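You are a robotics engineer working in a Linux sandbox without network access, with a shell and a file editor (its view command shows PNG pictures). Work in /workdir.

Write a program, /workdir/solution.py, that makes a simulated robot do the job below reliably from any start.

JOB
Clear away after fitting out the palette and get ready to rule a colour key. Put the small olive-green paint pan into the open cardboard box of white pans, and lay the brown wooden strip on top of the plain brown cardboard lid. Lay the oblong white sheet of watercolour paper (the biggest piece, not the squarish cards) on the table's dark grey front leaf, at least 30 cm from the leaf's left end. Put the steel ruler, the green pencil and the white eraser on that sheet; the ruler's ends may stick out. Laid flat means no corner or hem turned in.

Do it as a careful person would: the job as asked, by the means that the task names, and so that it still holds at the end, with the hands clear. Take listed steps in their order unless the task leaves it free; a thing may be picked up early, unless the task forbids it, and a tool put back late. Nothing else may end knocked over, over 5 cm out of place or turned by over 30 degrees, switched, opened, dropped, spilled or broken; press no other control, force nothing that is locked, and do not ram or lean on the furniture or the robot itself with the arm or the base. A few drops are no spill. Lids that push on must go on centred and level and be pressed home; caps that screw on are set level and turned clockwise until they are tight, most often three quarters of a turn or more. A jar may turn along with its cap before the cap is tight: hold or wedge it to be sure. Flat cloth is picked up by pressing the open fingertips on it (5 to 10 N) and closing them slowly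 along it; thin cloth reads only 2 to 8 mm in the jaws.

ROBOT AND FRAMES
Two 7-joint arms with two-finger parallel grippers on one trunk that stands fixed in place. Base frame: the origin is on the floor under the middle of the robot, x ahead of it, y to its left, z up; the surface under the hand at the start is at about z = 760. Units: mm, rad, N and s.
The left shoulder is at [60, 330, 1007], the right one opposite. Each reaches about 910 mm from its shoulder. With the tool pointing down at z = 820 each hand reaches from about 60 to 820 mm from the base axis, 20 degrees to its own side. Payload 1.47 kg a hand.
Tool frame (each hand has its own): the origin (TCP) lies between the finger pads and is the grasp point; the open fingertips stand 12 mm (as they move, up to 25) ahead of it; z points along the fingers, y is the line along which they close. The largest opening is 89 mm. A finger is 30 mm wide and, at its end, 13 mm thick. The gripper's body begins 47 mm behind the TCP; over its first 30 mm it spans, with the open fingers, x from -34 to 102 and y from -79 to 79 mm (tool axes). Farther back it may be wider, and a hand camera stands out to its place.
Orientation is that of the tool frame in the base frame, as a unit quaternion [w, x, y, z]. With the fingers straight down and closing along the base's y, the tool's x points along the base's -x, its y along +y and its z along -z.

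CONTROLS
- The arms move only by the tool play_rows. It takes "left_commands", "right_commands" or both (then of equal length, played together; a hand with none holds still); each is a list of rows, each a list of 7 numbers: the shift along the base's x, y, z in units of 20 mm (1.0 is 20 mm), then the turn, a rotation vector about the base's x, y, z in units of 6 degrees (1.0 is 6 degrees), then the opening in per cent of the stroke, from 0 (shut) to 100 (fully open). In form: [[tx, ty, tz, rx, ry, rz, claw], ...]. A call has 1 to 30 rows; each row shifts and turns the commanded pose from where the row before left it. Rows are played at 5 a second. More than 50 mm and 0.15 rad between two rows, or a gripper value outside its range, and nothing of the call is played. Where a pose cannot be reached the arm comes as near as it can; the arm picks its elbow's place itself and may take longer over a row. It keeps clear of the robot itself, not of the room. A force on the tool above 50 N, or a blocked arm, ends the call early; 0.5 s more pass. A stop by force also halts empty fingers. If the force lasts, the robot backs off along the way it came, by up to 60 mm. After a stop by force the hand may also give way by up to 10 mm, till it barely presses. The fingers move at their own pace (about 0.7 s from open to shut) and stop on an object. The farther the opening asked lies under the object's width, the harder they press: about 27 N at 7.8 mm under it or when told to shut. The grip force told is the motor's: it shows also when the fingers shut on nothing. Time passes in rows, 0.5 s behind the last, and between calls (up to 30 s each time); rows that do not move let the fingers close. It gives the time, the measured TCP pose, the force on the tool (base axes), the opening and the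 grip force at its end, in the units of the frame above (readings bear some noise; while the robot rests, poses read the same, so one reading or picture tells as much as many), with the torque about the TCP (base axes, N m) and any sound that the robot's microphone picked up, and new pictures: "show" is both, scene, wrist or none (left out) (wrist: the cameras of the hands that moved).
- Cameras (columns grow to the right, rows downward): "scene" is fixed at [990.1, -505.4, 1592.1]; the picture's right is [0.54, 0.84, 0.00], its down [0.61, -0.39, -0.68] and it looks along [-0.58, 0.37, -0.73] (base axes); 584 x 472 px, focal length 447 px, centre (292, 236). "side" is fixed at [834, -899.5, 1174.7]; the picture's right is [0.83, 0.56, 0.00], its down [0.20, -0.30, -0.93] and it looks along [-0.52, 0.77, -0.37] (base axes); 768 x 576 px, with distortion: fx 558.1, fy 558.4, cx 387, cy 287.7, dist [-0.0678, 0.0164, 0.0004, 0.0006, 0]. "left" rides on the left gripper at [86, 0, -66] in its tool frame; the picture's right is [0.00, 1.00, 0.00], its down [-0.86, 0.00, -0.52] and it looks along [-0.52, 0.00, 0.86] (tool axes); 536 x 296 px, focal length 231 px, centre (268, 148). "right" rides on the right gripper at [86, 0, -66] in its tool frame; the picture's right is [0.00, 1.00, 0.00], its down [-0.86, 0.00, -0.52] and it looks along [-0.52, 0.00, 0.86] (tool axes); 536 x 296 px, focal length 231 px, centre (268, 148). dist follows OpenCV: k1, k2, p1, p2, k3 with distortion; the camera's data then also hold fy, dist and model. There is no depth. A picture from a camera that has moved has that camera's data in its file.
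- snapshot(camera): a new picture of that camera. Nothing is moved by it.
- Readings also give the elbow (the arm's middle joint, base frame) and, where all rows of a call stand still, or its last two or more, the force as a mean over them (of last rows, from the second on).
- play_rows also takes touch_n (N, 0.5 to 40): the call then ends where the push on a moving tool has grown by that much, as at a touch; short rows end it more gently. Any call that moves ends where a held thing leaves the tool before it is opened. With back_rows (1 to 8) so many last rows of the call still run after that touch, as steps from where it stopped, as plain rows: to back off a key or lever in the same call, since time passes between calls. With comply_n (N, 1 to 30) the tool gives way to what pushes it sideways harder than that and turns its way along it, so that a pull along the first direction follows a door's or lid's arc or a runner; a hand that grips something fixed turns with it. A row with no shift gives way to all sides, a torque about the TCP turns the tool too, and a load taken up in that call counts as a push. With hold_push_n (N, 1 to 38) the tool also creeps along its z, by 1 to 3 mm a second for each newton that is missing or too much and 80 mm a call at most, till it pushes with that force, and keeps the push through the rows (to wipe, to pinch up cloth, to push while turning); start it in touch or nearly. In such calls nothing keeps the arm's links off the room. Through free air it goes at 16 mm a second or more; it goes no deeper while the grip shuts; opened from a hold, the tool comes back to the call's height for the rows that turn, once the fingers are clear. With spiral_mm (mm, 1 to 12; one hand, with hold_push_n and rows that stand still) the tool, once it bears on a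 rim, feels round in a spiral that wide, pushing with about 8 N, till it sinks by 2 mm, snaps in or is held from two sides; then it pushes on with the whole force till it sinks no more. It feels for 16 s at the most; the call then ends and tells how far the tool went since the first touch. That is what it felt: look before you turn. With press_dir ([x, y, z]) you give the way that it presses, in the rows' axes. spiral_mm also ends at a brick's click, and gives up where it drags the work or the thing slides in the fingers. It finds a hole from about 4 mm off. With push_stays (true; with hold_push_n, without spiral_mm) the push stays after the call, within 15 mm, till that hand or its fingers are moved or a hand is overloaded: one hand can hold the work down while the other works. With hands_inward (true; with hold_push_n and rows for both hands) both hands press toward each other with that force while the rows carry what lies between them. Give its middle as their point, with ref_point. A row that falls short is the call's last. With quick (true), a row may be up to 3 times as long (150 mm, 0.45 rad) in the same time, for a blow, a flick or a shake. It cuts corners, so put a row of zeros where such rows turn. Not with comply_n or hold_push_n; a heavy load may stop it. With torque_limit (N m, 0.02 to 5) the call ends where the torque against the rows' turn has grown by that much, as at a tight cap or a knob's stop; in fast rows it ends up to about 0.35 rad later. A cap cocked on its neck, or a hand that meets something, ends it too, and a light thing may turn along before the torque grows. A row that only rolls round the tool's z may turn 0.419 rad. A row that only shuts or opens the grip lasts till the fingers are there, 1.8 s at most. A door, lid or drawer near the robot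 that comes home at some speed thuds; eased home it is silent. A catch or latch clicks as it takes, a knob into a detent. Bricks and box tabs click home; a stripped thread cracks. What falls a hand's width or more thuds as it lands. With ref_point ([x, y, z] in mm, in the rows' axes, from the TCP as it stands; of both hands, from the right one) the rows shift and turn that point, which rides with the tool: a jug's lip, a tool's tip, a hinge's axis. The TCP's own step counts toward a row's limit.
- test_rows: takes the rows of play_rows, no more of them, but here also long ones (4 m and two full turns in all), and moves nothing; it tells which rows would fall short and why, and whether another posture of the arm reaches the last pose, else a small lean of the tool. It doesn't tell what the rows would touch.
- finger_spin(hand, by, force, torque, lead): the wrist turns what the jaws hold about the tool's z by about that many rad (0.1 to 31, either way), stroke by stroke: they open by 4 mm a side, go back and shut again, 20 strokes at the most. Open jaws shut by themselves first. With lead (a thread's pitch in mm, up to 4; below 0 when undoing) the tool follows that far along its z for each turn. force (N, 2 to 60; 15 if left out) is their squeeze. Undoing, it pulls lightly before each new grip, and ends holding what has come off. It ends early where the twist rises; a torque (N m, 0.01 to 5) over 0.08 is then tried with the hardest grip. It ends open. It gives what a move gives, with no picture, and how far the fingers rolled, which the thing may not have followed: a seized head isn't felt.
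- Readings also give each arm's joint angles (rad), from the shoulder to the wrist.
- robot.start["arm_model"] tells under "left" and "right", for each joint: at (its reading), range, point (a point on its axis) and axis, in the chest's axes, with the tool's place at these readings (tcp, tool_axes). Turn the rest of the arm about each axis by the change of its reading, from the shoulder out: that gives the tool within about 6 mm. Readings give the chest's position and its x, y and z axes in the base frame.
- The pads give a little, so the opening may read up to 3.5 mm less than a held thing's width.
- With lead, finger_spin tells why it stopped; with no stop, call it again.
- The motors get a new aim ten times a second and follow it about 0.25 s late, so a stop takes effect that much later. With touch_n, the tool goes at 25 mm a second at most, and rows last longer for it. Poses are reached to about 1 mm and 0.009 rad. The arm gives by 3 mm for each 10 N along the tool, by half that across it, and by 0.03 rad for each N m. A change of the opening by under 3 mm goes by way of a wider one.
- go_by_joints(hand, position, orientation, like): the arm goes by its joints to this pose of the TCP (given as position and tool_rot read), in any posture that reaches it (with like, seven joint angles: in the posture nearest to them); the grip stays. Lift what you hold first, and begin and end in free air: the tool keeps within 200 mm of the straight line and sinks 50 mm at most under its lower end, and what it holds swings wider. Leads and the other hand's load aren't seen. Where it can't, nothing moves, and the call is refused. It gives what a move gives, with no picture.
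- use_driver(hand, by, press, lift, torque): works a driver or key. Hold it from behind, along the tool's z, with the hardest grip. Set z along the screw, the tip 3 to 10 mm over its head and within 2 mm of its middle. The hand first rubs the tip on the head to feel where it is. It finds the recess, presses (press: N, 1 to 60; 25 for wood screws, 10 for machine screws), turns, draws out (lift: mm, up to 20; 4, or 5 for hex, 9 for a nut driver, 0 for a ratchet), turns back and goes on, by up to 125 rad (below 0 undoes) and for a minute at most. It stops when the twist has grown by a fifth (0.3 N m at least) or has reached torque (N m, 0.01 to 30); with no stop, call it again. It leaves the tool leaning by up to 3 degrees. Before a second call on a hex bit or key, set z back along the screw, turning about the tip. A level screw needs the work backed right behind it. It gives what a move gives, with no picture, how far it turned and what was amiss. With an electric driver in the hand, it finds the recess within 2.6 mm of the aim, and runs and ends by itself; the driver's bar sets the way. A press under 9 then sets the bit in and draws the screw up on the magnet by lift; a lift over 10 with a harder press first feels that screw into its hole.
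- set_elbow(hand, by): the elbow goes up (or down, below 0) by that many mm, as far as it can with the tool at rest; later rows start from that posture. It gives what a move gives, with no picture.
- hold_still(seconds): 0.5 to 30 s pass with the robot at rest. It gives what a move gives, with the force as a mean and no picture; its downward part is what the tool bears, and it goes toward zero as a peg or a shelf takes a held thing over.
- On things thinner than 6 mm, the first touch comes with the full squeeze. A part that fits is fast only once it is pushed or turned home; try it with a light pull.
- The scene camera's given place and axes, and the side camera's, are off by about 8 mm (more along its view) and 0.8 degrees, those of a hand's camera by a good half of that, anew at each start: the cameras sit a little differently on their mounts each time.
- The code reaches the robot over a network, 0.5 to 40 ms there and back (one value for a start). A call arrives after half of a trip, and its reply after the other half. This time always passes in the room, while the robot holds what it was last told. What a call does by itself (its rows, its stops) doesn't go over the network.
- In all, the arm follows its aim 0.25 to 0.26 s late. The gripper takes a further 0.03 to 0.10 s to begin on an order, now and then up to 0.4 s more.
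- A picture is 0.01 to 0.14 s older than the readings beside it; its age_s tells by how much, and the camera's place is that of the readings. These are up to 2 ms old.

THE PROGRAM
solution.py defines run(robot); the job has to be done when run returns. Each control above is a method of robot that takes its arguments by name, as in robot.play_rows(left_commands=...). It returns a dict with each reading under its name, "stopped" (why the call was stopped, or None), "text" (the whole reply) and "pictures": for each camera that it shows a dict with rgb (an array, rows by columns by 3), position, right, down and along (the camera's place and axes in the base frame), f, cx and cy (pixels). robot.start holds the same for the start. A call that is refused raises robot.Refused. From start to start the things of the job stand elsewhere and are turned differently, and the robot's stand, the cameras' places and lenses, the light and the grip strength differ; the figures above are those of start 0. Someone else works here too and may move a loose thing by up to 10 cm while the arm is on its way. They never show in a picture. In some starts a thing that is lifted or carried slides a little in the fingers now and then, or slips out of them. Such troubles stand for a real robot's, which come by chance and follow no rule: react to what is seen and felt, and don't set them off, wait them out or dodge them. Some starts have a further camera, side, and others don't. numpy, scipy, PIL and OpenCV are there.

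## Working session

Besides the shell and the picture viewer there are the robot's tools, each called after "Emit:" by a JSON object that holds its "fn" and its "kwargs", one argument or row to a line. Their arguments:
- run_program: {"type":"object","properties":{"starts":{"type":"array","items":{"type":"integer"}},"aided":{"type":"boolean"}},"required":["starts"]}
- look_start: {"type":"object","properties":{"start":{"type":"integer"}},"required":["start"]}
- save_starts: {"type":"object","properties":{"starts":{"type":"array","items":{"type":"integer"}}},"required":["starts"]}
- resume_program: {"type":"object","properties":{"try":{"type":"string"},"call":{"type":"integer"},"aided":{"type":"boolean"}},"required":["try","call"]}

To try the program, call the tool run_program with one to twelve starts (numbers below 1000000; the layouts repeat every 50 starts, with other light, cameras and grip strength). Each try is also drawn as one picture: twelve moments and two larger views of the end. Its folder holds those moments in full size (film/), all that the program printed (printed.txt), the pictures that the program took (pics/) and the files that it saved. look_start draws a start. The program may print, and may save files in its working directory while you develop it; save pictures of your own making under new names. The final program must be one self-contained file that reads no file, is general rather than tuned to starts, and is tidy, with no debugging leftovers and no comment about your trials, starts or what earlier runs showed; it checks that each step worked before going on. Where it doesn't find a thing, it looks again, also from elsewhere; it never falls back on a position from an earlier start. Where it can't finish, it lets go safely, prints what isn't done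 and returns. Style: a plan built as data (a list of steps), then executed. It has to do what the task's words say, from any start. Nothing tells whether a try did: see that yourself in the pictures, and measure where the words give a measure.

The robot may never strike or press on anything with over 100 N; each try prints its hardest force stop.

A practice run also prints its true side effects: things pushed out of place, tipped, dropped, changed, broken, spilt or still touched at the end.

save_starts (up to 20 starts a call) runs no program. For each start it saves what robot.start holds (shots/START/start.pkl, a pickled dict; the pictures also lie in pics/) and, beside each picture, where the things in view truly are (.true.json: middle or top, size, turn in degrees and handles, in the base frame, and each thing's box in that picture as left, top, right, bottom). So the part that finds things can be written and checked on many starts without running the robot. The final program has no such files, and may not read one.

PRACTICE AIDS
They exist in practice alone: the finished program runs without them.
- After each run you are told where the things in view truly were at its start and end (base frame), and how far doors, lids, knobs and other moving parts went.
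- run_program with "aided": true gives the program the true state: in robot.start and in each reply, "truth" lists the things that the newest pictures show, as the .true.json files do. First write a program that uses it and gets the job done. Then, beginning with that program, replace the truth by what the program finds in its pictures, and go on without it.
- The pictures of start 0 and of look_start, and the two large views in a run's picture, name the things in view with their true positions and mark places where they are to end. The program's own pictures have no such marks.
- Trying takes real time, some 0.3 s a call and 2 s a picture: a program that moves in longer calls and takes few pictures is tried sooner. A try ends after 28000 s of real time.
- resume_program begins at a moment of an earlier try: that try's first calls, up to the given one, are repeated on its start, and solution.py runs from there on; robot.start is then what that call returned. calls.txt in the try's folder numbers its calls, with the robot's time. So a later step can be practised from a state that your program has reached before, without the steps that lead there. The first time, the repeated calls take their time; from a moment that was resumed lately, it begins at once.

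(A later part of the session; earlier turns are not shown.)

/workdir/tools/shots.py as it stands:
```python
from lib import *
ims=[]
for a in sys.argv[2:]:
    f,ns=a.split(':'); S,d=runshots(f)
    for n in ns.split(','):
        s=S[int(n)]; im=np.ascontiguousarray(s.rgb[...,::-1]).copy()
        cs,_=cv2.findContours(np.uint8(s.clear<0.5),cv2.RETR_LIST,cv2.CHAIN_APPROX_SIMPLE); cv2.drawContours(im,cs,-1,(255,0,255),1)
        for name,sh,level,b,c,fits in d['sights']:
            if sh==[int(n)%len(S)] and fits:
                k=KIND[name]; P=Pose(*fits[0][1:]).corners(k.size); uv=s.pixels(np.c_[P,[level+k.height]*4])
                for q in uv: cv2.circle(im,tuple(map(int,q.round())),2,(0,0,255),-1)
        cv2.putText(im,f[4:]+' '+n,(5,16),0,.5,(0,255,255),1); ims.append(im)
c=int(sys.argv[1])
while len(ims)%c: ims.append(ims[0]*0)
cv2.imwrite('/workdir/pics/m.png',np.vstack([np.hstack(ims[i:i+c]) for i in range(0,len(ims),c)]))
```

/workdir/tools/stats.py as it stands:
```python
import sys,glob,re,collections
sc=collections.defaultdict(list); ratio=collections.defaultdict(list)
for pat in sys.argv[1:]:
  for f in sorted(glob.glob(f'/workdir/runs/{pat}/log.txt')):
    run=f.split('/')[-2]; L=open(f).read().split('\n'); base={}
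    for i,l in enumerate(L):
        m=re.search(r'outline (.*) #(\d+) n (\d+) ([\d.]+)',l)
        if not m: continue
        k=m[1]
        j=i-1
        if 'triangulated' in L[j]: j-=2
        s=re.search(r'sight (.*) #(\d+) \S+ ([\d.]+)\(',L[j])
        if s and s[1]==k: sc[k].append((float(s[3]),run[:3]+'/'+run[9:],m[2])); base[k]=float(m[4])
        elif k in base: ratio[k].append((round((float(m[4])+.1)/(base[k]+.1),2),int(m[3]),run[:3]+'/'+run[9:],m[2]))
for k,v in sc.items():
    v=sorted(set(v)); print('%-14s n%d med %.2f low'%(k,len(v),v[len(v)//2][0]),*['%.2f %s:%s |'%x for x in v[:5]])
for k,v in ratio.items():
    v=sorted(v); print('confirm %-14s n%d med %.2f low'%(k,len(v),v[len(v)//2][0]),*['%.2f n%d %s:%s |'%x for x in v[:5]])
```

Emit:
{"fn": "run_program", "kwargs": {
  "starts": [12,51,56,57,58,59,60,61,63,64]
}}

```text
start 12: the program ran to its end; ended at 427 s after 232 calls; force stops 0; side effects: none; picture: runs/014_start12/film.png
truly, at the start (base frame, mm): full pan middle [512.0, -17.0, 765.0], turned 34.0 degrees; cardboard box middle [698.0, -195.0, 779.0], turned -148.0 degrees; wooden strip middle [699.0, -11.0, 767.0], turned 103.0 degrees; cardboard box lid middle [790.0, -30.0, 772.0], turned -90.0 degrees; watercolour paper sheet middle [795.0, 250.0, 760.0]; table front leaf top [491.0, -100.0, 760.0], turned -90.0 degrees; steel ruler middle [644.0, 212.0, 761.0], turned -100.0 degrees; pencil middle [488.0, 467.0, 764.0], turned 43.0 degrees; eraser middle [509.0, 347.0, 766.0], turned -44.0 degrees; half pan middle [647.0, -175.0, 779.0], turned -58.0 degrees; full pan middle [656.0, -184.0, 789.0], turned -56.0 degrees; half pan middle [663.0, -164.0, 779.0], turned -58.0 degrees; full pan middle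 [667.0, -192.0, 779.0], turned -148.0 degrees; full pan middle [688.0, -152.0, 789.0], turned -57.0 degrees; full pan middle [669.0, -214.0, 769.0], turned -149.0 degrees; full pan middle [690.0, -181.0, 779.0], turned -147.0 degrees
truly, at the end (base frame, mm): full pan middle [694.0, -211.0, 789.0], turned -58.0 degrees; cardboard box middle [698.0, -195.0, 779.0], turned -148.0 degrees; wooden strip middle [789.0, -30.0, 787.0], turned 140.0 degrees; cardboard box lid middle [790.0, -30.0, 772.0], turned -90.0 degrees; watercolour paper sheet middle [513.0, 250.0, 760.0]; table front leaf top [491.0, -100.0, 760.0], turned -90.0 degrees; steel ruler middle [513.0, 251.0, 762.0], turned -87.0 degrees; pencil middle [551.0, 248.0, 764.0], turned -89.0 degrees; eraser middle [486.0, 225.0, 766.0], turned -87.0 degrees; kitchen scale tare button middle [664.0, 595.0, 779.0], slid to -0.0 (shut 0.0, open 2.0); sponge middle [706.0, 527.0, 776.0]
truly, parts that move: kitchen scale tare button slides from 0 (shut) to 2 (open) mm: -0 at the start, -0 to -0 on the way, -0 at the end; paper tin lid turns from 0 (shut) to 150 (open) degrees: -0 at the start, -0 to -0 on the way, -0 at the end
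148 sheet on the front leaf: the ruler slipped out of the fingers
427 All done.

start 51: the program ran to its end; ended at 332 s after 176 calls; force stops 0; side effects: none; picture: runs/014_start51/film.png
truly, at the start (base frame, mm): full pan middle [403.0, -461.0, 765.0], turned -104.0 degrees; cardboard box middle [603.0, -374.0, 779.0], turned -16.0 degrees; wooden strip middle [579.0, -169.0, 767.0], turned 66.0 degrees; cardboard box lid middle [681.0, -98.0, 772.0], turned -172.0 degrees; watercolour paper sheet middle [695.0, 150.0, 760.0]; table front leaf top [391.0, -200.0, 760.0], turned -90.0 degrees; steel ruler middle [547.0, 109.0, 761.0], turned 69.0 degrees; pencil middle [328.0, 120.0, 764.0], turned -86.0 degrees; eraser middle [425.0, -13.0, 766.0], turned -165.0 degrees; half pan middle [577.0, -347.0, 789.0], turned 68.0 degrees; full pan middle [576.0, -333.0, 779.0], turned -15.0 degrees; full pan middle [573.0, -367.0, 789.0], turned 77.0 degrees; full pan middle [568.0, -363.0, 779.0], turned -15.0 degrees; full pan middle [580.0, -331.0, 769.0], turned -12.0 degrees; half pan middle [577.0, -390.0, 789.0], turned -14.0 degrees; full pan middle [591.0, -353.0, 779.0], turned -15.0 degrees
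truly, at the end (base frame, mm): full pan middle [623.0, -363.0, 789.0], turned -106.0 degrees; cardboard box middle [603.0, -374.0, 779.0], turned -16.0 degrees; wooden strip middle [681.0, -99.0, 787.0], turned 58.0 degrees; cardboard box lid middle [681.0, -98.0, 772.0], turned -172.0 degrees; watercolour paper sheet middle [390.0, 199.0, 760.0]; table front leaf top [391.0, -200.0, 760.0], turned -90.0 degrees; steel ruler middle [391.0, 201.0, 762.0], turned 91.0 degrees; pencil middle [352.0, 197.0, 764.0], turned -89.0 degrees; eraser middle [428.0, 201.0, 766.0], turned 91.0 degrees; kitchen scale tare button middle [564.0, 495.0, 779.0], slid to -0.0 (shut 0.0, open 2.0); full pan middle [578.0, -410.0, 789.0], turned 76.0 degrees; full pan middle [580.0, -413.0, 779.0], turned 75.0 degrees; half pan middle [577.0, -390.0, 789.0], turned -14.0 degrees; full pan middle [573.0, -367.0, 789.0], turned 77.0 degrees; full pan middle [568.0, -363.0, 779.0], turned -15.0 degrees; half pan middle [581.0, -382.0, 779.0], turned -15.0 degrees
truly, parts that move: kitchen scale tare button slides from 0 (shut) to 2 (open) mm: -0 at the start, -0 to -0 on the way, -0 at the end; paper tin lid turns from 0 (shut) to 150 (open) degrees: -0 at the start, -0 to -0 on the way, -0 at the end
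332 All done.

start 56: the program ran to its end; ended at 389 s after 215 calls; force stops 0; side effects: none; picture: runs/014_start56/film.png
truly, at the start (base frame, mm): full pan middle [520.0, -399.0, 765.0], turned 143.0 degrees; cardboard box middle [692.0, -399.0, 779.0], turned -87.0 degrees; wooden strip middle [705.0, -58.0, 767.0], turned 96.0 degrees; cardboard box lid middle [727.0, -231.0, 772.0], turned 177.0 degrees; watercolour paper sheet middle [795.0, 200.0, 760.0]; table front leaf top [491.0, -150.0, 760.0], turned -90.0 degrees; steel ruler middle [684.0, 164.0, 762.0], turned -79.0 degrees; pencil middle [404.0, 349.0, 764.0], turned -113.0 degrees; eraser middle [556.0, 87.0, 766.0], turned -7.0 degrees; full pan middle [650.0, -388.0, 789.0], turned 5.0 degrees; half pan middle [669.0, -380.0, 789.0], turned -84.0 degrees; full pan middle [647.0, -390.0, 779.0], turned 4.0 degrees; half pan middle [648.0, -415.0, 779.0], turned 4.0 degrees; full pan middle [689.0, -368.0, 789.0], turned 6.0 degrees; full pan middle [654.0, -368.0, 769.0], turned -86.0 degrees; half pan middle [677.0, -381.0, 779.0], turned -86.0 degrees
truly, at the end (base frame, mm): full pan middle [704.0, -412.0, 789.0], turned -175.0 degrees; cardboard box middle [692.0, -399.0, 779.0], turned -86.0 degrees; wooden strip middle [727.0, -230.0, 787.0], turned 47.0 degrees; cardboard box lid middle [727.0, -231.0, 772.0], turned 177.0 degrees; watercolour paper sheet middle [500.0, 202.0, 760.0]; table front leaf top [491.0, -150.0, 760.0], turned -90.0 degrees; steel ruler middle [499.0, 204.0, 762.0], turned -83.0 degrees; pencil middle [462.0, 192.0, 764.0], turned -81.0 degrees; eraser middle [537.0, 185.0, 766.0], turned -80.0 degrees; half pan middle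 [648.0, -415.0, 779.0], turned 4.0 degrees; full pan middle [663.0, -430.0, 789.0], turned 6.0 degrees; full pan middle [650.0, -388.0, 789.0], turned 5.0 degrees; kitchen scale tare button middle [664.0, 545.0, 779.0], slid to -0.0 (shut 0.0, open 2.0); full pan middle [647.0, -390.0, 779.0], turned 4.0 degrees; full pan middle [659.0, -436.0, 769.0], turned -87.0 degrees; full pan middle [657.0, -412.0, 769.0], turned -88.0 degrees
truly, parts that move: paper tin lid turns from 0 (shut) to 150 (open) degrees: -0 at the start, -0 to -0 on the way, -0 at the end; kitchen scale tare button slides from 0 (shut) to 2 (open) mm: -0 at the start, -0 to -0 on the way, -0 at the end
389 All done.

start 57: the program ran to its end; ended at 433 s after 240 calls; force stops 0; side effects: none; picture: runs/014_start57/film.png
truly, at the start (base frame, mm): full pan middle [379.0, -286.0, 765.0], turned -157.0 degrees; cardboard box middle [584.0, -434.0, 779.0], turned -86.0 degrees; wooden strip middle [708.0, -270.0, 767.0], turned 160.0 degrees; cardboard box lid middle [674.0, -62.0, 772.0], turned -70.0 degrees; watercolour paper sheet middle [695.0, 200.0, 760.0]; table front leaf top [391.0, -150.0, 760.0], turned -90.0 degrees; steel ruler middle [590.0, 194.0, 761.0], turned 96.0 degrees; pencil middle [407.0, 104.0, 764.0], turned 168.0 degrees; eraser middle [456.0, 413.0, 766.0], turned 47.0 degrees; full pan middle [541.0, -423.0, 789.0], turned 6.0 degrees; half pan middle [560.0, -415.0, 789.0], turned -84.0 degrees; full pan middle [545.0, -403.0, 769.0], turned -85.0 degrees; full pan middle [580.0, -403.0, 789.0], turned 7.0 degrees; half pan middle [601.0, -400.0, 789.0], turned -2.0 degrees; half pan middle [540.0, -451.0, 779.0], turned 5.0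 degrees; full pan middle [568.0, -435.0, 779.0], turned -84.0 degrees
truly, at the end (base frame, mm): full pan middle [600.0, -447.0, 789.0], turned -176.0 degrees; cardboard box middle [584.0, -434.0, 779.0], turned -86.0 degrees; wooden strip middle [672.0, -62.0, 787.0], turned 159.0 degrees; cardboard box lid middle [674.0, -62.0, 772.0], turned -70.0 degrees; watercolour paper sheet middle [396.0, 199.0, 760.0]; table front leaf top [391.0, -150.0, 760.0], turned -90.0 degrees; steel ruler middle [388.0, 198.0, 762.0], turned 89.0 degrees; pencil middle [359.0, 199.0, 764.0], turned -91.0 degrees; eraser middle [414.0, 200.0, 766.0], turned 89.0 degrees; half pan middle [540.0, -451.0, 779.0], turned 5.0 degrees; full pan middle [555.0, -466.0, 789.0], turned 7.0 degrees; full pan middle [541.0, -423.0, 789.0], turned 6.0 degrees; half pan middle [560.0, -415.0, 789.0], turned -84.0 degrees; full pan middle [567.0, -460.0, 779.0], turned -85.0 degrees; kitchen scale tare button middle [564.0, 545.0, 779.0], slid to -0.0 (shut 0.0, open 2.0); full pan middle [568.0, -435.0, 779.0], turned -84.0 degrees
truly, parts that move: kitchen scale tare button slides from 0 (shut) to 2 (open) mm: -0 at the start, -0 to -0 on the way, -0 at the end; paper tin lid turns from 0 (shut) to 150 (open) degrees: -0 at the start, -0 to -0 on the way, -0 at the end; mixing flap turns from 0 (shut) to 184 (open) degrees: 184 at the start, 184 to 184 on the way, 184 at the end; pan rack spring tab turns from -5 (shut) to 12 (open) degrees: -1.3 at the start, -1.3 to -1.3 on the way, -1.3 at the end; pan rack spring tab turns from -5 (shut) to 12 (open) degrees: -1.3 at the start, -1.3 to -1.3 on the way, -1.3 at the end; pan rack spring tab turns from -5 (shut) to 12 (open) degrees: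 -1.3 at the start, -1.3 to -1.3 on the way, -1.3 at the end
158 sheet on the front leaf: there is nothing under the ruler
433 All done.

start 58: the program ran to its end; ended at 397 s after 211 calls; force stops 0; side effects: none; picture: runs/014_start58/film.png
truly, at the start (base frame, mm): full pan middle [498.0, -487.0, 765.0], turned -71.0 degrees; cardboard box middle [708.0, -334.0, 779.0], turned -180.0 degrees; wooden strip middle [639.0, -94.0, 767.0], turned -89.0 degrees; cardboard box lid middle [734.0, -185.0, 772.0], turned -19.0 degrees; watercolour paper sheet middle [745.0, 150.0, 760.0]; table front leaf top [441.0, -200.0, 760.0], turned -90.0 degrees; steel ruler middle [610.0, 150.0, 761.0], turned -90.0 degrees; pencil middle [486.0, 306.0, 764.0], turned 57.0 degrees; eraser middle [551.0, 1.0, 766.0], turned 71.0 degrees; full pan middle [678.0, -303.0, 789.0], turned -87.0 degrees; half pan middle [675.0, -291.0, 779.0], turned -89.0 degrees; full pan middle [684.0, -315.0, 779.0], turned -179.0 degrees; half pan middle [695.0, -289.0, 779.0], turned -89.0 degrees; full pan middle [673.0, -334.0, 769.0], turned 179.0 degrees; full pan middle [682.0, -348.0, 779.0], turned -179.0 degrees; full pan middle [722.0, -292.0, 789.0], turned -88.0 degrees
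truly, at the end (base frame, mm): full pan middle [696.0, -344.0, 789.0], turned -90.0 degrees; cardboard box middle [708.0, -334.0, 779.0], turned -180.0 degrees; wooden strip middle [734.0, -185.0, 787.0], turned -149.0 degrees; cardboard box lid middle [734.0, -185.0, 772.0], turned -19.0 degrees; watercolour paper sheet middle [448.0, 151.0, 760.0]; table front leaf top [441.0, -200.0, 760.0], turned -90.0 degrees; steel ruler middle [447.0, 153.0, 762.0], turned -83.0 degrees; pencil middle [413.0, 146.0, 764.0], turned -83.0 degrees; eraser middle [481.0, 183.0, 766.0], turned -84.0 degrees; sponge middle [656.0, 427.0, 776.0]; kitchen scale middle [700.0, 550.0, 769.0], turned -90.0 degrees; full pan middle [674.0, -369.0, 769.0], turned -178.0 degrees; full pan middle [682.0, -348.0, 779.0], turned -179.0 degrees; full pan middle [673.0, -334.0, 769.0], turned 179.0 degrees; full pan middle [697.0, -369.0, 769.0], turned -178.0 degrees; full pan middle [678.0, -303.0, 789.0], turned -87.0 degrees
truly, parts that move: kitchen scale tare button slides from 0 (shut) to 2 (open) mm: -0 at the start, -0 to -0 on the way, -0 at the end; paper tin lid turns from 0 (shut) to 150 (open) degrees: -0 at the start, -0 to -0 on the way, -0 at the end
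397 All done.

start 59: the program ran to its end; ended at 541 s after 298 calls; force stops 0; side effects: none; picture: runs/014_start59/film.png
truly, at the start (base frame, mm): full pan middle [447.0, -499.0, 765.0], turned -89.0 degrees; cardboard box middle [708.0, -333.0, 779.0], turned 66.0 degrees; wooden strip middle [684.0, -197.0, 767.0], turned 46.0 degrees; cardboard box lid middle [731.0, -55.0, 772.0], turned -110.0 degrees; watercolour paper sheet middle [745.0, 200.0, 760.0]; table front leaf top [441.0, -150.0, 760.0], turned -90.0 degrees; steel ruler middle [618.0, 213.0, 761.0], turned -74.0 degrees; pencil middle [477.0, 11.0, 764.0], turned -166.0 degrees; eraser middle [369.0, 282.0, 766.0], turned 13.0 degrees; full pan middle [664.0, -354.0, 779.0], turned 66.0 degrees; half pan middle [677.0, -355.0, 789.0], turned 149.0 degrees; full pan middle [671.0, -329.0, 769.0], turned 68.0 degrees; full pan middle [690.0, -287.0, 769.0], turned 67.0 degrees; full pan middle [662.0, -350.0, 769.0], turned 70.0 degrees; full pan middle [681.0, -308.0, 769.0], turned 67.0 degrees; full pan middle [694.0, -324.0, 779.0], turned 66.0 degrees
truly, at the end (base frame, mm): full pan middle [702.0, -308.0, 788.0], turned -24.0 degrees; cardboard box middle [708.0, -333.0, 779.0], turned 66.0 degrees; wooden strip middle [732.0, -55.0, 787.0], turned 20.0 degrees; cardboard box lid middle [731.0, -55.0, 772.0], turned -110.0 degrees; watercolour paper sheet middle [449.0, 224.0, 760.0]; table front leaf top [441.0, -150.0, 760.0], turned -90.0 degrees; steel ruler middle [449.0, 222.0, 762.0], turned -90.0 degrees; pencil middle [488.0, 223.0, 764.0], turned -90.0 degrees; eraser middle [408.0, 225.0, 766.0], turned 90.0 degrees; kitchen scale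 tare button middle [614.0, 545.0, 779.0], slid to -0.0 (shut 0.0, open 2.0); sponge middle [656.0, 477.0, 776.0]; full pan middle [664.0, -354.0, 779.0], turned 66.0 degrees; half pan middle [677.0, -355.0, 789.0], turned 149.0 degrees; full pan middle [662.0, -350.0, 769.0], turned 70.0 degrees; kitchen scale middle [700.0, 600.0, 769.0], turned -90.0 degrees; full pan middle [696.0, -362.0, 789.0], turned 158.0 degrees
truly, parts that move: kitchen scale tare button slides from 0 (shut) to 2 (open) mm: -0 at the start, -0 to -0 on the way, -0 at the end; paper tin lid turns from 0 (shut) to 150 (open) degrees: -0 at the start, -0 to -0 on the way, -0 at the end
75 olive pan in the box of pans: the olive pan slipped out of the fingers
184 sheet on the front leaf: the left arm fell short
221 sheet on the front leaf: the left arm fell short
260 sheet on the front leaf: the left arm fell short
342 sheet on the front leaf: there is nothing under the ruler
368 sheet on the front leaf: the ruler slipped out of the fingers
541 All done.

start 60: the program ran to its end; ended at 359 s after 185 calls; force stops 0; side effects: none; picture: runs/014_start60/film.png
truly, at the start (base frame, mm): full pan middle [500.0, -518.0, 765.0], turned 43.0 degrees; cardboard box middle [723.0, -306.0, 779.0], turned 0.0 degrees; wooden strip middle [600.0, -173.0, 767.0], turned 83.0 degrees; cardboard box lid middle [719.0, -49.0, 772.0], turned -49.0 degrees; watercolour paper sheet middle [745.0, 200.0, 760.0]; table front leaf top [441.0, -150.0, 760.0], turned -90.0 degrees; steel ruler middle [654.0, 242.0, 761.0], turned 87.0 degrees; pencil middle [456.0, 434.0, 764.0], turned -77.0 degrees; eraser middle [432.0, 137.0, 766.0], turned 168.0 degrees; half pan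 middle [690.0, -287.0, 789.0], turned 84.0 degrees; full pan middle [692.0, -308.0, 789.0], turned 93.0 degrees; full pan middle [686.0, -274.0, 779.0], turned 1.0 degrees; half pan middle [702.0, -328.0, 789.0], turned 2.0 degrees; full pan middle [689.0, -343.0, 769.0], turned 1.0 degrees; full pan middle [706.0, -289.0, 779.0], turned 1.0 degrees; full pan middle [709.0, -348.0, 789.0], turned 92.0 degrees
truly, at the end (base frame, mm): full pan middle [737.0, -288.0, 789.0], turned 90.0 degrees; cardboard box middle [723.0, -306.0, 779.0], turned 0.0 degrees; wooden strip middle [721.0, -51.0, 787.0], turned 9.0 degrees; cardboard box lid middle [719.0, -49.0, 772.0], turned -49.0 degrees; watercolour paper sheet middle [444.0, 199.0, 760.0]; table front leaf top [441.0, -150.0, 760.0], turned -90.0 degrees; steel ruler middle [444.0, 198.0, 762.0], turned 90.0 degrees; pencil middle [407.0, 198.0, 764.0], turned -89.0 degrees; eraser middle [481.0, 202.0, 766.0], turned 90.0 degrees; kitchen scale tare button middle [614.0, 545.0, 779.0], slid to -0.0 (shut 0.0, open 2.0); sponge middle [656.0, 477.0, 776.0]; kitchen scale middle [700.0, 600.0, 769.0], turned -90.0 degrees; full pan middle [689.0, -343.0, 769.0], turned 1.0 degrees; full pan middle [709.0, -348.0, 789.0], turned 92.0 degrees; half pan middle [702.0, -328.0, 789.0], turned 2.0 degrees; full pan middle [692.0, -308.0, 789.0], turned 92.0 degrees
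truly, parts that move: kitchen scale tare button slides from 0 (shut) to 2 (open) mm: -0 at the start, -0 to -0 on the way, -0 at the end; paper tin lid turns from 0 (shut) to 150 (open) degrees: -0 at the start, -0 to -0 on the way, -0 at the end
359 All done.

start 61: the program ran to its end; ended at 287 s after 153 calls; force stops 0; side effects: none; picture: runs/014_start61/film.png
truly, at the start (base frame, mm): full pan middle [614.0, -514.0, 765.0], turned 132.0 degrees; cardboard box middle [749.0, -414.0, 779.0], turned -92.0 degrees; wooden strip middle [685.0, -100.0, 767.0], turned -90.0 degrees; cardboard box lid middle [722.0, -231.0, 772.0], turned 80.0 degrees; watercolour paper sheet middle [795.0, 200.0, 760.0]; table front leaf top [491.0, -150.0, 760.0], turned -90.0 degrees; steel ruler middle [631.0, 339.0, 761.0], turned 171.0 degrees; pencil middle [433.0, 82.0, 764.0], turned 110.0 degrees; eraser middle [381.0, 355.0, 766.0], turned 48.0 degrees
truly, at the end (base frame, mm): full pan middle [766.0, -430.0, 789.0], turned 89.0 degrees; cardboard box middle [749.0, -414.0, 779.0], turned -92.0 degrees; wooden strip middle [722.0, -231.0, 787.0], turned -150.0 degrees; cardboard box lid middle [722.0, -231.0, 772.0], turned 80.0 degrees; watercolour paper sheet middle [499.0, 252.0, 760.0]; table front leaf top [491.0, -150.0, 760.0], turned -90.0 degrees; steel ruler middle [497.0, 252.0, 762.0], turned 96.0 degrees; pencil middle [533.0, 256.0, 764.0], turned 95.0 degrees; eraser middle [456.0, 249.0, 766.0], turned 96.0 degrees; sponge middle [706.0, 477.0, 776.0]; full pan middle [717.0, -443.0, 789.0], turned 1.0 degrees; full pan middle [708.0, -399.0, 789.0], turned 0.0 degrees; full pan middle [705.0, -401.0, 779.0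], turned -1.0 degrees; full pan middle [729.0, -438.0, 779.0], turned -91.0 degrees; half pan middle [727.0, -393.0, 789.0], turned -90.0 degrees; full pan middle [733.0, -413.0, 779.0], turned -90.0 degrees
truly, parts that move: paper tin lid turns from 0 (shut) to 150 (open) degrees: -0 at the start, -0 to -0 on the way, -0 at the end; kitchen scale tare button slides from 0 (shut) to 2 (open) mm: -0 at the start, -0 to -0 on the way, -0 at the end
287 All done.

start 63: the program ran to its end; ended at 648 s after 386 calls; force stops 0; side effects: none; picture: runs/014_start63/film.png
truly, at the start (base frame, mm): full pan middle [587.0, -179.0, 765.0], turned 64.0 degrees; cardboard box middle [761.0, -309.0, 779.0], turned -5.0 degrees; wooden strip middle [685.0, -84.0, 767.0], turned -106.0 degrees; cardboard box lid middle [790.0, -80.0, 772.0], turned -90.0 degrees; watercolour paper sheet middle [795.0, 200.0, 760.0]; table front leaf top [491.0, -150.0, 760.0], turned -90.0 degrees; steel ruler middle [660.0, 200.0, 761.0], turned -90.0 degrees; pencil middle [543.0, 101.0, 764.0], turned 172.0 degrees; eraser middle [402.0, 77.0, 766.0], turned 66.0 degrees; half pan middle [730.0, -287.0, 789.0], turned 79.0 degrees; full pan middle [726.0, -274.0, 779.0], turned -4.0 degrees; full pan middle [730.0, -271.0, 769.0], turned -1.0 degrees; full pan middle [730.0, -308.0, 789.0], turned 88.0 degrees; full pan middle [745.0, -291.0, 779.0], turned -4.0 degrees; half pan middle [739.0, -330.0, 789.0], turned -2.0 degrees; full pan middle [752.0, -273.0, 769.0], turned -3.0 degrees
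truly, at the end (base frame, mm): full pan middle [776.0, -289.0, 789.0], turned 85.0 degrees; cardboard box middle [761.0, -309.0, 779.0], turned -5.0 degrees; wooden strip middle [789.0, -79.0, 787.0], turned -149.0 degrees; cardboard box lid middle [790.0, -80.0, 772.0], turned -90.0 degrees; watercolour paper sheet middle [495.0, 223.0, 760.0]; table front leaf top [491.0, -150.0, 760.0], turned -90.0 degrees; steel ruler middle [495.0, 221.0, 762.0], turned -92.0 degrees; pencil middle [531.0, 221.0, 764.0], turned -91.0 degrees; eraser middle [454.0, 247.0, 766.0], turned 90.0 degrees; kitchen scale tare button middle [664.0, 545.0, 779.0], slid to -0.0 (shut 0.0, open 2.0); sponge middle [706.0, 477.0, 776.0]
truly, parts that move: kitchen scale tare button slides from 0 (shut) to 2 (open) mm: -0 at the start, -0 to -0 on the way, -0 at the end; paper tin lid turns from 0 (shut) to 150 (open) degrees: -0 at the start, -0 to -0 on the way, -0 at the end
648 All done.

start 64: the program ran to its end; ended at 331 s after 185 calls; force stops 0; side effects: none; picture: runs/014_start64/film.png
truly, at the start (base frame, mm): full pan middle [479.0, -231.0, 765.0], turned -17.0 degrees; cardboard box middle [676.0, -169.0, 779.0], turned -104.0 degrees; wooden strip middle [585.0, -50.0, 767.0], turned -90.0 degrees; cardboard box lid middle [690.0, -30.0, 772.0], turned -90.0 degrees; watercolour paper sheet middle [695.0, 250.0, 760.0]; table front leaf top [391.0, -100.0, 760.0], turned -90.0 degrees; steel ruler middle [578.0, 316.0, 761.0], turned -87.0 degrees; pencil middle [471.0, 283.0, 764.0], turned 77.0 degrees; eraser middle [290.0, 255.0, 766.0], turned 123.0 degrees; full pan middle [639.0, -145.0, 789.0], turned -13.0 degrees; half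 pan middle [629.0, -171.0, 779.0], turned -14.0 degrees; half pan middle [626.0, -190.0, 779.0], turned -14.0 degrees; full pan middle [639.0, -190.0, 789.0], turned -12.0 degrees; half pan middle [660.0, -144.0, 789.0], turned -102.0 degrees; full pan middle [639.0, -171.0, 769.0], turned -106.0 degrees; full pan middle [649.0, -128.0, 769.0], turned -103.0 degrees
truly, at the end (base frame, mm): full pan middle [686.0, -185.0, 789.0], turned -14.0 degrees; cardboard box middle [676.0, -169.0, 779.0], turned -104.0 degrees; wooden strip middle [691.0, -32.0, 787.0], turned -140.0 degrees; cardboard box lid middle [690.0, -30.0, 772.0], turned -90.0 degrees; watercolour paper sheet middle [392.0, 255.0, 760.0]; table front leaf top [391.0, -100.0, 760.0], turned -90.0 degrees; steel ruler middle [390.0, 251.0, 762.0], turned -85.0 degrees; pencil middle [429.0, 257.0, 764.0], turned -85.0 degrees; eraser middle [349.0, 252.0, 766.0], turned 89.0 degrees; kitchen scale tare button middle [564.0, 595.0, 779.0], slid to -0.0 (shut 0.0, open 2.0); sponge middle [606.0, 527.0, 776.0]; kitchen scale middle [650.0, 650.0, 769.0], turned -90.0 degrees; paint tube middle [700.0, -474.0, 769.0], turned -87.0 degrees; paint tube middle [702.0, -533.0, 769.0], turned -89.0 degrees; paint tube middle [704.0, -506.0, 769.0], turned -90.0 degrees; paint tube middle [707.0, -558.0, 769.0], turned -86.0 degrees
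truly, parts that move: kitchen scale tare button slides from 0 (shut) to 2 (open) mm: -0 at the start, -0 to -0 on the way, -0 at the end; mixing flap turns from 0 (shut) to 184 (open) degrees: 184 at the start, 184 to 184 on the way, 184 at the end; paper tin lid turns from 0 (shut) to 150 (open) degrees: -0 at the start, -0 to -0 on the way, -0 at the end
331 All done.
```

```bash
cd /workdir/tools && python3 stats.py '014_*'
```

```text
box of pans    n48 med 0.50 low 0.37 014/63:95 | 0.39 014/63:17 | 0.40 014/56:57 | 0.40 014/56:65 | 0.40 014/63:101 |
olive pan      n37 med 0.63 low 0.42 014/12:11 | 0.44 014/63:11 | 0.46 014/56:13 | 0.49 014/58:11 | 0.53 014/63:91 |
cardboard lid  n35 med 0.64 low 0.51 014/63:23 | 0.54 014/58:23 | 0.54 014/63:85 | 0.58 014/61:50 | 0.59 014/63:97 |
wooden strip   n35 med 0.76 low 0.54 014/63:89 | 0.67 014/56:67 | 0.68 014/56:25 | 0.69 014/58:23 | 0.72 014/56:59 |
sheet          n145 med 0.61 low 0.31 014/56:63 | 0.35 014/56:60 | 0.36 014/56:60 | 0.41 014/56:49 | 0.47 014/63:58 |
ruler          n71 med 0.70 low 0.35 014/12:74 | 0.43 014/51:39 | 0.48 014/61:52 | 0.49 014/12:47 | 0.51 014/12:43 |
pencil         n69 med 0.76 low 0.44 014/58:26 | 0.52 014/59:68 | 0.54 014/51:26 | 0.62 014/63:26 | 0.64 014/57:31 |
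eraser         n66 med 0.74 low 0.39 014/12:67 | 0.39 014/57:76 | 0.45 014/58:55 | 0.47 014/12:76 | 0.48 014/56:50 |
confirm olive pan      n12 med 0.86 low 0.57 n64 014/51:15 | 0.75 n64 014/58:15 | 0.76 n64 014/59:23 | 0.77 n61 014/56:55 | 0.78 n56 014/59:15 |
confirm box of pans    n11 med 0.84 low 0.75 n37 014/57:16 | 0.76 n37 014/59:24 | 0.77 n39 014/51:16 | 0.78 n40 014/56:56 | 0.79 n38 014/60:16 |
confirm wooden strip   n10 med 0.98 low 0.94 n57 014/12:21 | 0.95 n62 014/64:21 | 0.97 n55 014/61:21 | 0.97 n60 014/51:21 | 0.98 n57 014/63:21 |
confirm cardboard lid  n10 med 0.99 low 0.93 n39 014/60:22 | 0.97 n37 014/64:22 | 0.98 n29 014/63:22 | 0.98 n36 014/59:30 | 0.98 n40 014/57:22 |
confirm ruler          n28 med 0.93 low 0.69 n18 014/63:62 | 0.83 n20 014/51:28 | 0.86 n22 014/63:36 | 0.88 n21 014/63:72 | 0.88 n22 014/61:34 |
confirm pencil         n20 med 0.99 low 0.86 n59 014/63:30 | 0.87 n51 014/12:36 | 0.91 n56 014/63:64 | 0.96 n40 014/57:35 | 0.98 n46 014/58:57 |
confirm eraser         n20 med 0.98 low 0.61 n63 014/57:63 | 0.87 n64 014/12:38 | 0.89 n64 014/63:46 | 0.90 n56 014/12:54 | 0.93 n62 014/57:50 |
confirm sheet          n48 med 0.99 low 0.88 n28 014/12:45 | 0.94 n25 014/56:39 | 0.94 n33 014/60:49 | 0.94 n44 014/12:41 | 0.95 n31 014/64:42 |
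```

```bash
cd /workdir && for s in 63 59; do echo == $s; grep -E "transfer|PRINT|triang|unreach" runs/014_start$s/log.txt | cut -c1-150; done; echo; grep -E "triang" runs/01[34]_*/log.txt | awk '{print $1,$NF}' | sed 's/runs.0..._\?//;s/.log.txt://' | xargs
```

```text
== 63
  59.1 transfer olive pan right open 33 off 1 [584.3 -179.5 787.2 h-26 l11] [774.8 -290.5 811.2 h-4 l11] (775.8 -290.6 175.7° z784) 0.1s
  82.3 triangulated (777.1 -289.1 175.3° z775) 774.8
  86.9 transfer wooden strip right open 29 off -0 [684.1 -84.8 789.2 h74 l29] [789.2 -80.0 809.2 h31 l29] (789.2 -80.0 30.9° z780) 0.4s
 125.0 transfer ruler left open 44 off 0 [659.0 197.2 786.7 h-90 l15] [550.0 -149.5 786.7 h-90 l15] (550.0 -149.5 90.0° z760) 0.9s
 154.3   unreachable
 154.3   unreachable
 154.3   unreachable
 154.3 transfer pencil right open 22 off 0 [543.8 99.3 785.3 h-8 l0] [490.0 -89.5 785.3 h90 l0] (490.0 -89.5 90.0° z760) 1.1s
 213.6   unreachable
 213.6   unreachable
 213.6   unreachable
 213.6   unreachable
 213.6   unreachable
 213.6   unreachable
 213.6   unreachable
 213.6   unreachable
 213.6   unreachable
 213.6   unreachable
 213.6   unreachable
 213.6   unreachable
 213.6   unreachable
 213.6 transfer ruler left open 44 off 38 [549.1 -107.1 787.4 h-90 l21] [491.8 262.1 787.9 h-89 l21] (492.6 224.1 91.1° z760) 0.1s
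 248.9 transfer pencil left open 22 off -0 [492.0 -89.3 785.3 h-90 l0] [530.8 224.0 785.8 h-89 l0] (530.8 224.0 90.8° z760) 0.1s
 274.0 transfer eraser left open 36 off 0 [401.0 75.6 784.5 h-115 l0] [456.7 224.0 785.0 h-89 l0] (456.7 224.0 90.7° z760) 0.0s
 310.6 transfer eraser left open 36 off 0 [454.9 223.1 784.5 h-90 l0] [492.9 222.9 785.0 h-90 l0] (492.9 222.9 90.2° z760) 0.1s
 342.5 transfer ruler left open 38 off 0 [555.0 219.9 787.4 h-91 l15] [550.0 -149.5 787.4 h-90 l15] (550.0 -149.5 90.0° z760) 0.9s
 364.8 transfer pencil left open 22 off -0 [592.6 222.6 785.3 h-90 l0] [490.0 450.5 785.3 h0 l0] (490.0 450.5 180.0° z760) 0.6s
 389.1 transfer eraser left open 36 off 0 [491.1 223.5 784.5 h-91 l0] [430.0 0.5 784.5 h-45 l0] (430.0 0.5 135.0° z760) 0.7s
 434.4   unreachable
 434.4   unreachable
 434.4   unreachable
 434.4   unreachable
 434.4   unreachable
 434.4   unreachable
 434.4   unreachable
 434.4   unreachable
 434.4   unreachable
 434.4   unreachable
 434.4   unreachable
 434.4   unreachable
 434.4   unreachable
 434.4 transfer ruler left open 44 off 38 [549.4 -113.0 787.4 h-89 l21] [490.9 259.6 787.9 h-90 l21] (490.6 221.6 89.6° z760) 0.1s
 469.9 transfer pencil left open 22 off -0 [489.0 449.8 785.3 h1 l0] [527.6 221.7 785.8 h-91 l0] (527.6 221.7 89.5° z760) 0.1s
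 496.3 transfer eraser left open 36 off 0 [428.1 0.6 784.5 h-44 l0] [453.8 247.4 785.0 h-90 l0] (453.8 247.4 89.5° z760) 0.1s
 559.3 triangulated (776.7 -288.3 175.3° z778) 778.4
 577.2 triangulated (777.5 -288.7 -4.6° z774) 773.5
 635.2 triangulated (776.8 -288.3 174.9° z779) 778.5
 648.2 PRINT All done.
== 59
  60.0 transfer olive pan right open 33 off 0 [447.1 -498.6 784.7 h-0 l0] [699.4 -309.0 808.7 h66 l0] (699.4 -309.0 246.2° z784) 0.1s
  74.7 PRINT olive pan in the box of pans: the olive pan slipped out of the fingers
  91.6 transfer olive pan right open 33 off 0 [503.2 -456.7 784.7 h14 l0] [700.1 -309.7 808.7 h66 l0] (700.1 -309.7 246.2° z784) 0.1s
 115.1 triangulated (703.2 -308.1 67.6° z782) 782.3
 120.0 transfer wooden strip right open 29 off -0 [685.1 -196.7 788.3 h46 l17] [731.8 -54.8 808.3 h20 l17] (731.8 -54.8 200.2° z780) 0.3s
 157.6 transfer ruler left open 44 off 25 [610.2 237.7 786.7 h-74 l15] [501.8 -184.5 786.7 h-90 l15] (501.8 -209.5 90.0° z760) 1.1s
 183.6 PRINT sheet on the front leaf: the left arm fell short
 195.6 transfer ruler left open 44 off 25 [610.7 237.5 786.7 h-74 l15] [471.8 -184.5 786.7 h-90 l15] (471.8 -209.5 90.0° z760) 1.0s
 221.3 PRINT sheet on the front leaf: the left arm fell short
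 233.3 transfer ruler left open 44 off 25 [610.0 236.3 786.7 h-73 l15] [441.8 -184.5 786.7 h-90 l15] (441.8 -209.5 90.0° z760) 1.0s
 259.6 PRINT sheet on the front leaf: the left arm fell short
 297.9 triangulated (705.2 -308.6 69.9° z774) 774.3
 314.4 transfer ruler left open 44 off 25 [609.1 237.5 786.7 h-73 l15] [411.8 -184.5 786.7 h-90 l15] (411.8 -209.5 90.0° z760) 0.4s
 341.8 PRINT sheet on the front leaf: there is nothing under the ruler
 352.8 transfer ruler left open 44 off 25 [609.8 236.5 786.7 h-73 l15] [381.8 -184.5 786.7 h-90 l15] (381.8 -209.5 90.0° z760) 0.4s
 368.3 PRINT sheet on the front leaf: the ruler slipped out of the fingers
 381.4 transfer eraser left open 36 off -0 [369.0 282.3 784.5 h14 l0] [381.9 450.5 784.5 h45 l0] (381.9 450.5 225.0° z760) 0.8s
 430.3 transfer ruler left open 44 off 0 [465.8 -70.3 786.7 h-87 l15] [441.3 226.0 787.2 h-90 l15] (441.3 226.0 90.1° z760) 0.1s
 459.6 transfer pencil left open 22 off 0 [478.5 16.9 785.3 h14 l0] [479.9 226.0 785.8 h90 l0] (479.9 226.0 90.1° z760) 0.1s
 486.2 transfer eraser left open 36 off -0 [382.6 451.5 784.5 h44 l0] [406.6 225.2 785.0 h90 l0] (406.6 225.2 90.0° z760) 0.0s
 517.9 triangulated (702.3 -307.6 243.7° z780) 779.6
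 541.3 PRINT All done.

start0 786.2 start0 780.1 start2 782.3 start2 788.8 start3 784.9 start3 784.1 start4 783.8 start4 785.3 start5 779.0 start5 781.3 start12 780.3 start12 776.1 start51 783.8 start51 785.1 start56 783.2 start56 789.4 start56 780.0 start56 779.5 start57 781.1 start57 783.9 start57 781.5 start58 782.1 start58 782.4 start59 782.3 start59 774.3 start59 779.6 start60 785.7 start60 780.2 start61 782.0 start61 783.7 start63 774.8 start63 778.4 start63 773.5 start63 778.5 start64 782.4 start64 782.3
```

```bash
cd /workdir && for s in 57 12; do echo == $s; grep -E "transfer|PRINT|unreach" runs/014_start$s/log.txt | cut -c1-150 | uniq; done; awk '$1>290 && $1<375' runs/014_start57/log.txt | grep -v "outline.* n 64" | cut -c1-125 | head -70; head -c 600 runs/014_start59/calls.txt
```

```text
== 57
  61.2 transfer olive pan right open 33 off -0 [380.0 -285.7 784.7 h-66 l0] [599.6 -447.9 808.7 h-85 l0] (599.6 -447.9 94.7° z784) 0.1s
  91.9 transfer wooden strip right open 29 off 0 [708.6 -270.9 786.4 h-20 l6] [674.6 -62.6 806.4 h-20 l6] (674.6 -62.6 159.8° z780) 0.6s
 131.0 transfer ruler left open 44 off 0 [591.3 193.1 786.7 h-84 l15] [451.1 -181.2 786.7 h-90 l15] (451.1 -181.2 89.9° z760) 1.0s
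 158.4 PRINT sheet on the front leaf: there is nothing under the ruler
 170.7 transfer ruler left open 44 off 0 [588.2 195.9 786.7 h-84 l15] [421.1 -181.2 786.7 h-90 l15] (421.1 -181.2 89.9° z760) 0.9s
 199.9   unreachable
 199.9 transfer pencil right open 22 off 0 [408.4 102.4 785.3 h-12 l0] [331.3 -91.0 785.3 h90 l0] (331.3 -91.0 89.9° z760) 1.0s
 255.9   unreachable
 255.9 transfer ruler left open 44 off 38 [420.4 -142.4 787.4 h-91 l21] [391.6 235.7 787.9 h-90 l21] (391.5 197.7 89.9° z760) 0.1s
 289.1 transfer pencil left open 22 off -0 [326.9 -92.7 785.3 h-90 l0] [354.2 198.1 785.8 h-90 l0] (354.2 198.1 90.3° z760) 0.1s
 313.1 transfer eraser left open 36 off -0 [455.5 412.6 784.5 h47 l0] [427.7 198.6 785.0 h90 l0] (427.7 198.6 89.5° z760) 0.1s
 370.9 transfer eraser left open 35 off 0 [425.1 199.3 784.5 h-90 l0] [414.7 199.1 785.0 h-91 l0] (414.7 199.1 89.0° z760) 0.1s
 433.2 PRINT All done.
== 12
  59.4 transfer olive pan right open 33 off -0 [510.9 -16.9 784.7 h120 l0] [693.2 -211.4 808.7 h32 l0] (693.2 -211.4 212.2° z784) 0.1s
  91.0   unreachable
  91.0 transfer wooden strip left open 29 off 10 [696.3 -1.9 788.8 h-78 l40] [782.1 -24.0 808.8 h-40 l40] (789.8 -30.4 139.9° z780) 0.4s
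 130.8 transfer ruler left open 44 off 0 [643.2 211.6 786.7 h-100 l15] [551.0 -129.7 786.7 h-90 l15] (551.0 -129.7 90.0° z760) 1.0s
 148.3 PRINT sheet on the front leaf: the ruler slipped out of the fingers
 167.1 transfer ruler left open 44 off 0 [629.3 166.2 786.7 h-99 l15] [551.0 -129.7 786.7 h-90 l15] (551.0 -129.7 90.0° z760) 1.0s
 191.2 transfer pencil left open 22 off -0 [487.2 465.4 785.3 h43 l0] [490.9 470.3 785.3 h0 l0] (490.9 470.3 180.0° z760) 0.8s
 215.9 transfer eraser left open 36 off 0 [508.6 346.7 784.5 h-44 l0] [490.9 530.3 784.5 h0 l0] (490.9 530.3 180.0° z760) 0.9s
 265.5 transfer ruler left open 44 off 0 [549.8 -125.6 786.7 h-90 l15] [491.1 249.6 787.2 h-90 l15] (491.1 249.6 90.4° z760) 0.1s
 296.9 transfer pencil left open 22 off -0 [491.5 472.3 785.3 h0 l0] [529.3 249.2 785.8 h-90 l0] (529.3 249.2 90.2° z760) 0.0s
 326.9 transfer eraser left open 36 off 0 [491.1 528.3 784.5 h1 l0] [451.6 223.9 785.0 h-90 l0] (451.6 223.9 90.2° z760) 0.0s
 362.8 transfer eraser left open 36 off 0 [449.5 221.0 784.5 h-89 l0] [487.2 223.7 785.0 h-87 l0] (487.2 223.7 93.0° z760) 0.0s
 426.8 PRINT All done.
 292.1     play l 9  [325.8 -93.5 811.1 h-90 l-0] o21.2/22 ff0 fz-0.9 
 292.1   outline pencil #46 n 56 0.81
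 295.2     play l 15 {'touch_n': 3.0} [326.7 -92.6 785.4 h-90 l0] o21.2/22 ff0 fz0.2 stopped in row 13 (left hand): the force
 295.2   touch 0.1
 295.9     play l 1  [326.7 -92.7 785.4 h-90 l0] o21.2/22 ff0 fz0.5 
 297.4     play l 3  [326.7 -92.7 785.4 h-90 l0] o7.4/0 ff28 fz1.0 
 300.5     play l 13  [355.3 198.2 809.1 h-90 l-0] o7.4/0 ff28 fz-0.4 
 300.5   outline sheet #47 n 23 0.82
 303.6     play l 15 {'touch_n': 3.0} [353.6 198.0 786.0 h-90 l0] o7.4/0 ff28 fz-0.1 stopped in row 12 (left hand): the force
 303.6   touch 0.2
 304.3     play l 1  [353.4 199.1 786.1 h-90 l0] o7.4/0 ff27 fz-0.5 
 305.6     play l 3  [353.4 199.1 786.3 h-90 l0] o14.5/14 ff0 fz1.5 
 306.9     play l 4  [353.8 199.9 838.2 h-90 l-0] o14.5/14 ff0 fz0.7 
 308.8 sight sheet #48 0.7s 0.57(387.7 199.2 89.8° z760) 0.57(387.7 199.0 89.5° z760)
 308.8 sight pencil #48 0.3s 0.79(350.5 198.9 270.1° z760) 0.28(350.6 197.2 270.5° z760)
 308.8 sight sheet #48 0.7s 0.57(387.7 198.9 89.5° z760) 0.30(392.1 201.9 83.8° z760)
 313.1 sight eraser #49 0.6s 0.87(455.5 412.6 47.0° z760) 0.28(549.3 544.4 117.7° z760)
 313.1 transfer eraser left open 36 off -0 [455.5 412.6 784.5 h47 l0] [427.7 198.6 785.0 h90 l0] (427.7 198.6 89.5° z760) 0.1
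 317.6     play l 16  [458.0 413.5 816.0 h47 l0] o35.7/36 ff0 fz0.4 
 317.6   outline eraser #50 n 62 0.78
 321.2     play l 18 {'touch_n': 3.0} [454.5 410.4 784.6 h47 l0] o35.7/36 ff0 fz0.9 stopped in row 15 (left hand): the force 
 321.2   touch 0.1
 321.9     play l 1  [454.9 411.7 786.6 h47 l0] o35.7/36 ff0 fz0.4 
 323.2     play l 3  [454.9 411.7 786.7 h47 l0] o21.8/14 ff27 fz-0.5 
 325.9     play l 11  [429.8 196.9 808.7 h90 l-0] o21.8/14 ff28 fz0.2 
 325.9   outline sheet #51 n 19 0.80
 329.0     play l 14 {'touch_n': 3.0} [425.4 198.2 787.4 h90 l-0] o21.8/14 ff27 fz0.8 stopped in row 13 (left hand): the forc
 329.0   touch -0.1
 329.8     play l 1  [425.2 198.8 787.4 h90 l-0] o21.8/14 ff28 fz0.2 
 331.1     play l 3  [425.2 198.7 787.3 h90 l0] o28.7/29 ff0 fz0.3 
 332.4     play l 4  [424.5 198.2 836.7 h90 l0] o28.7/29 ff0 fz0.8 
 335.3 sight sheet #52 0.8s 0.56(376.4 200.5 89.2° z760) 0.56(376.4 200.4 89.1° z760)
 337.9 sight eraser #53 0.8s 0.49(425.2 199.1 88.8° z760) 0.32(328.4 199.9 99.9° z760)
 340.5 sight sheet #54 0.6s 0.56(376.4 199.9 89.1° z760) 0.30(380.8 202.9 83.8° z760)
 342.9 sight ruler #55 1.0s 0.69(377.2 197.8 89.3° z760) 0.23(379.9 326.8 88.5° z760)
 348.6 sight box of pans #56 0.9s 0.58(582.7 -434.7 4.5° z760) 0.24(578.2 -432.2 24.8° z760)
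 348.6 sight olive pan #56 0.3s 0.72(600.4 -448.6 95.5° z784) 0.72(600.4 -448.6 95.5° z784)
 350.9 sight olive pan #57 0.2s 0.44(601.0 -448.2 94.3° z784) 0.44(601.0 -448.2 94.3° z784)
 350.9 triangulated (600.4 -448.6 95.5° z784) 783.9
 353.9 sight cardboard lid #58 0.5s 0.62(674.6 -62.4 20.0° z760) 0.22(674.4 -61.9 99.5° z760)
 353.9 sight wooden strip #58 0.4s 0.74(672.9 -61.9 -20.8° z780) 0.74(672.8 -62.1 159.1° z780)
 361.4 sight sheet #59 0.8s 0.56(376.4 200.4 89.0° z760) 0.32(379.6 201.8 84.6° z760)
 361.4 sight sheet #59 0.8s 0.56(376.4 200.3 89.0° z760) 0.18(350.2 226.6 -0.7° z760)
 364.7 sight ruler #60 0.9s 0.72(377.0 198.1 89.2° z760) 0.22(380.2 332.6 88.2° z760)
 367.4 sight sheet #61 0.8s 0.55(376.4 199.9 89.2° z760) 0.21(387.1 205.1 77.2° z760)
 367.4 sight pencil #61 0.4s 0.78(338.1 200.1 269.9° z760) 0.78(338.1 200.1 269.9° z760)
 367.4 sight sheet #61 0.5s 0.56(376.7 199.8 89.0° z760) 0.29(381.4 202.6 83.5° z760)
 370.9 sight eraser #62 0.8s 0.53(425.1 199.3 90.5° z760) 0.27(413.6 184.6 51.4° z760)
 370.9 transfer eraser left open 35 off 0 [425.1 199.3 784.5 h-90 l0] [414.7 199.1 785.0 h-91 l0] (414.7 199.1 89.0° z760) 0.
1 6.0 s play_rows
2 8.7 s play_rows
3 11.7 s play_rows
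4 14.9 s play_rows
5 47.2 s play_rows
6 49.5 s play_rows
7 49.5 s snapshot
8 53.1 s play_rows
9 53.1 s snapshot
10 56.1 s play_rows
11 56.1 s snapshot
12 58.7 s play_rows
13 58.7 s snapshot
14 60.0 s play_rows
15 60.0 s snapshot
16 61.3 s test_rows
17 63.6 s play_rows
18 63.6 s snapshot
19 66.9 s play_rows
20 67.6 s play_rows
21 69.1 s play_rows
22 71.6 s play_rows
23 72.3 s play_rows
24 73.6 s play_rows
25 74.7 s play_rows
26 76.7 s play_rows
27 76.7 s snapshot
28 79.4 s play_rows
29 79.4 s snapshot
30 82.0 s play_rows
31 82.0 s snapshot
```

```bash
cd /workdir && for s in 63 12 56; do echo == $s; grep -E "sight (sheet|eraser|pencil|ruler)|transfer|touch [-0-9]|outline sheet #[0-9]+ n [1-4]" runs/014_start$s/log.txt | awk '$1>240' | cut -c1-62 | uniq | head -44 | paste - - | column -t -s$'\t'; done; cd tools; python3 shots.py 3 014_start57:48,51,52,64,65,66
```

```text
== 63
== 12
== 56bash: column: command not found
bash: column: command not found
bash: column: command not found
```

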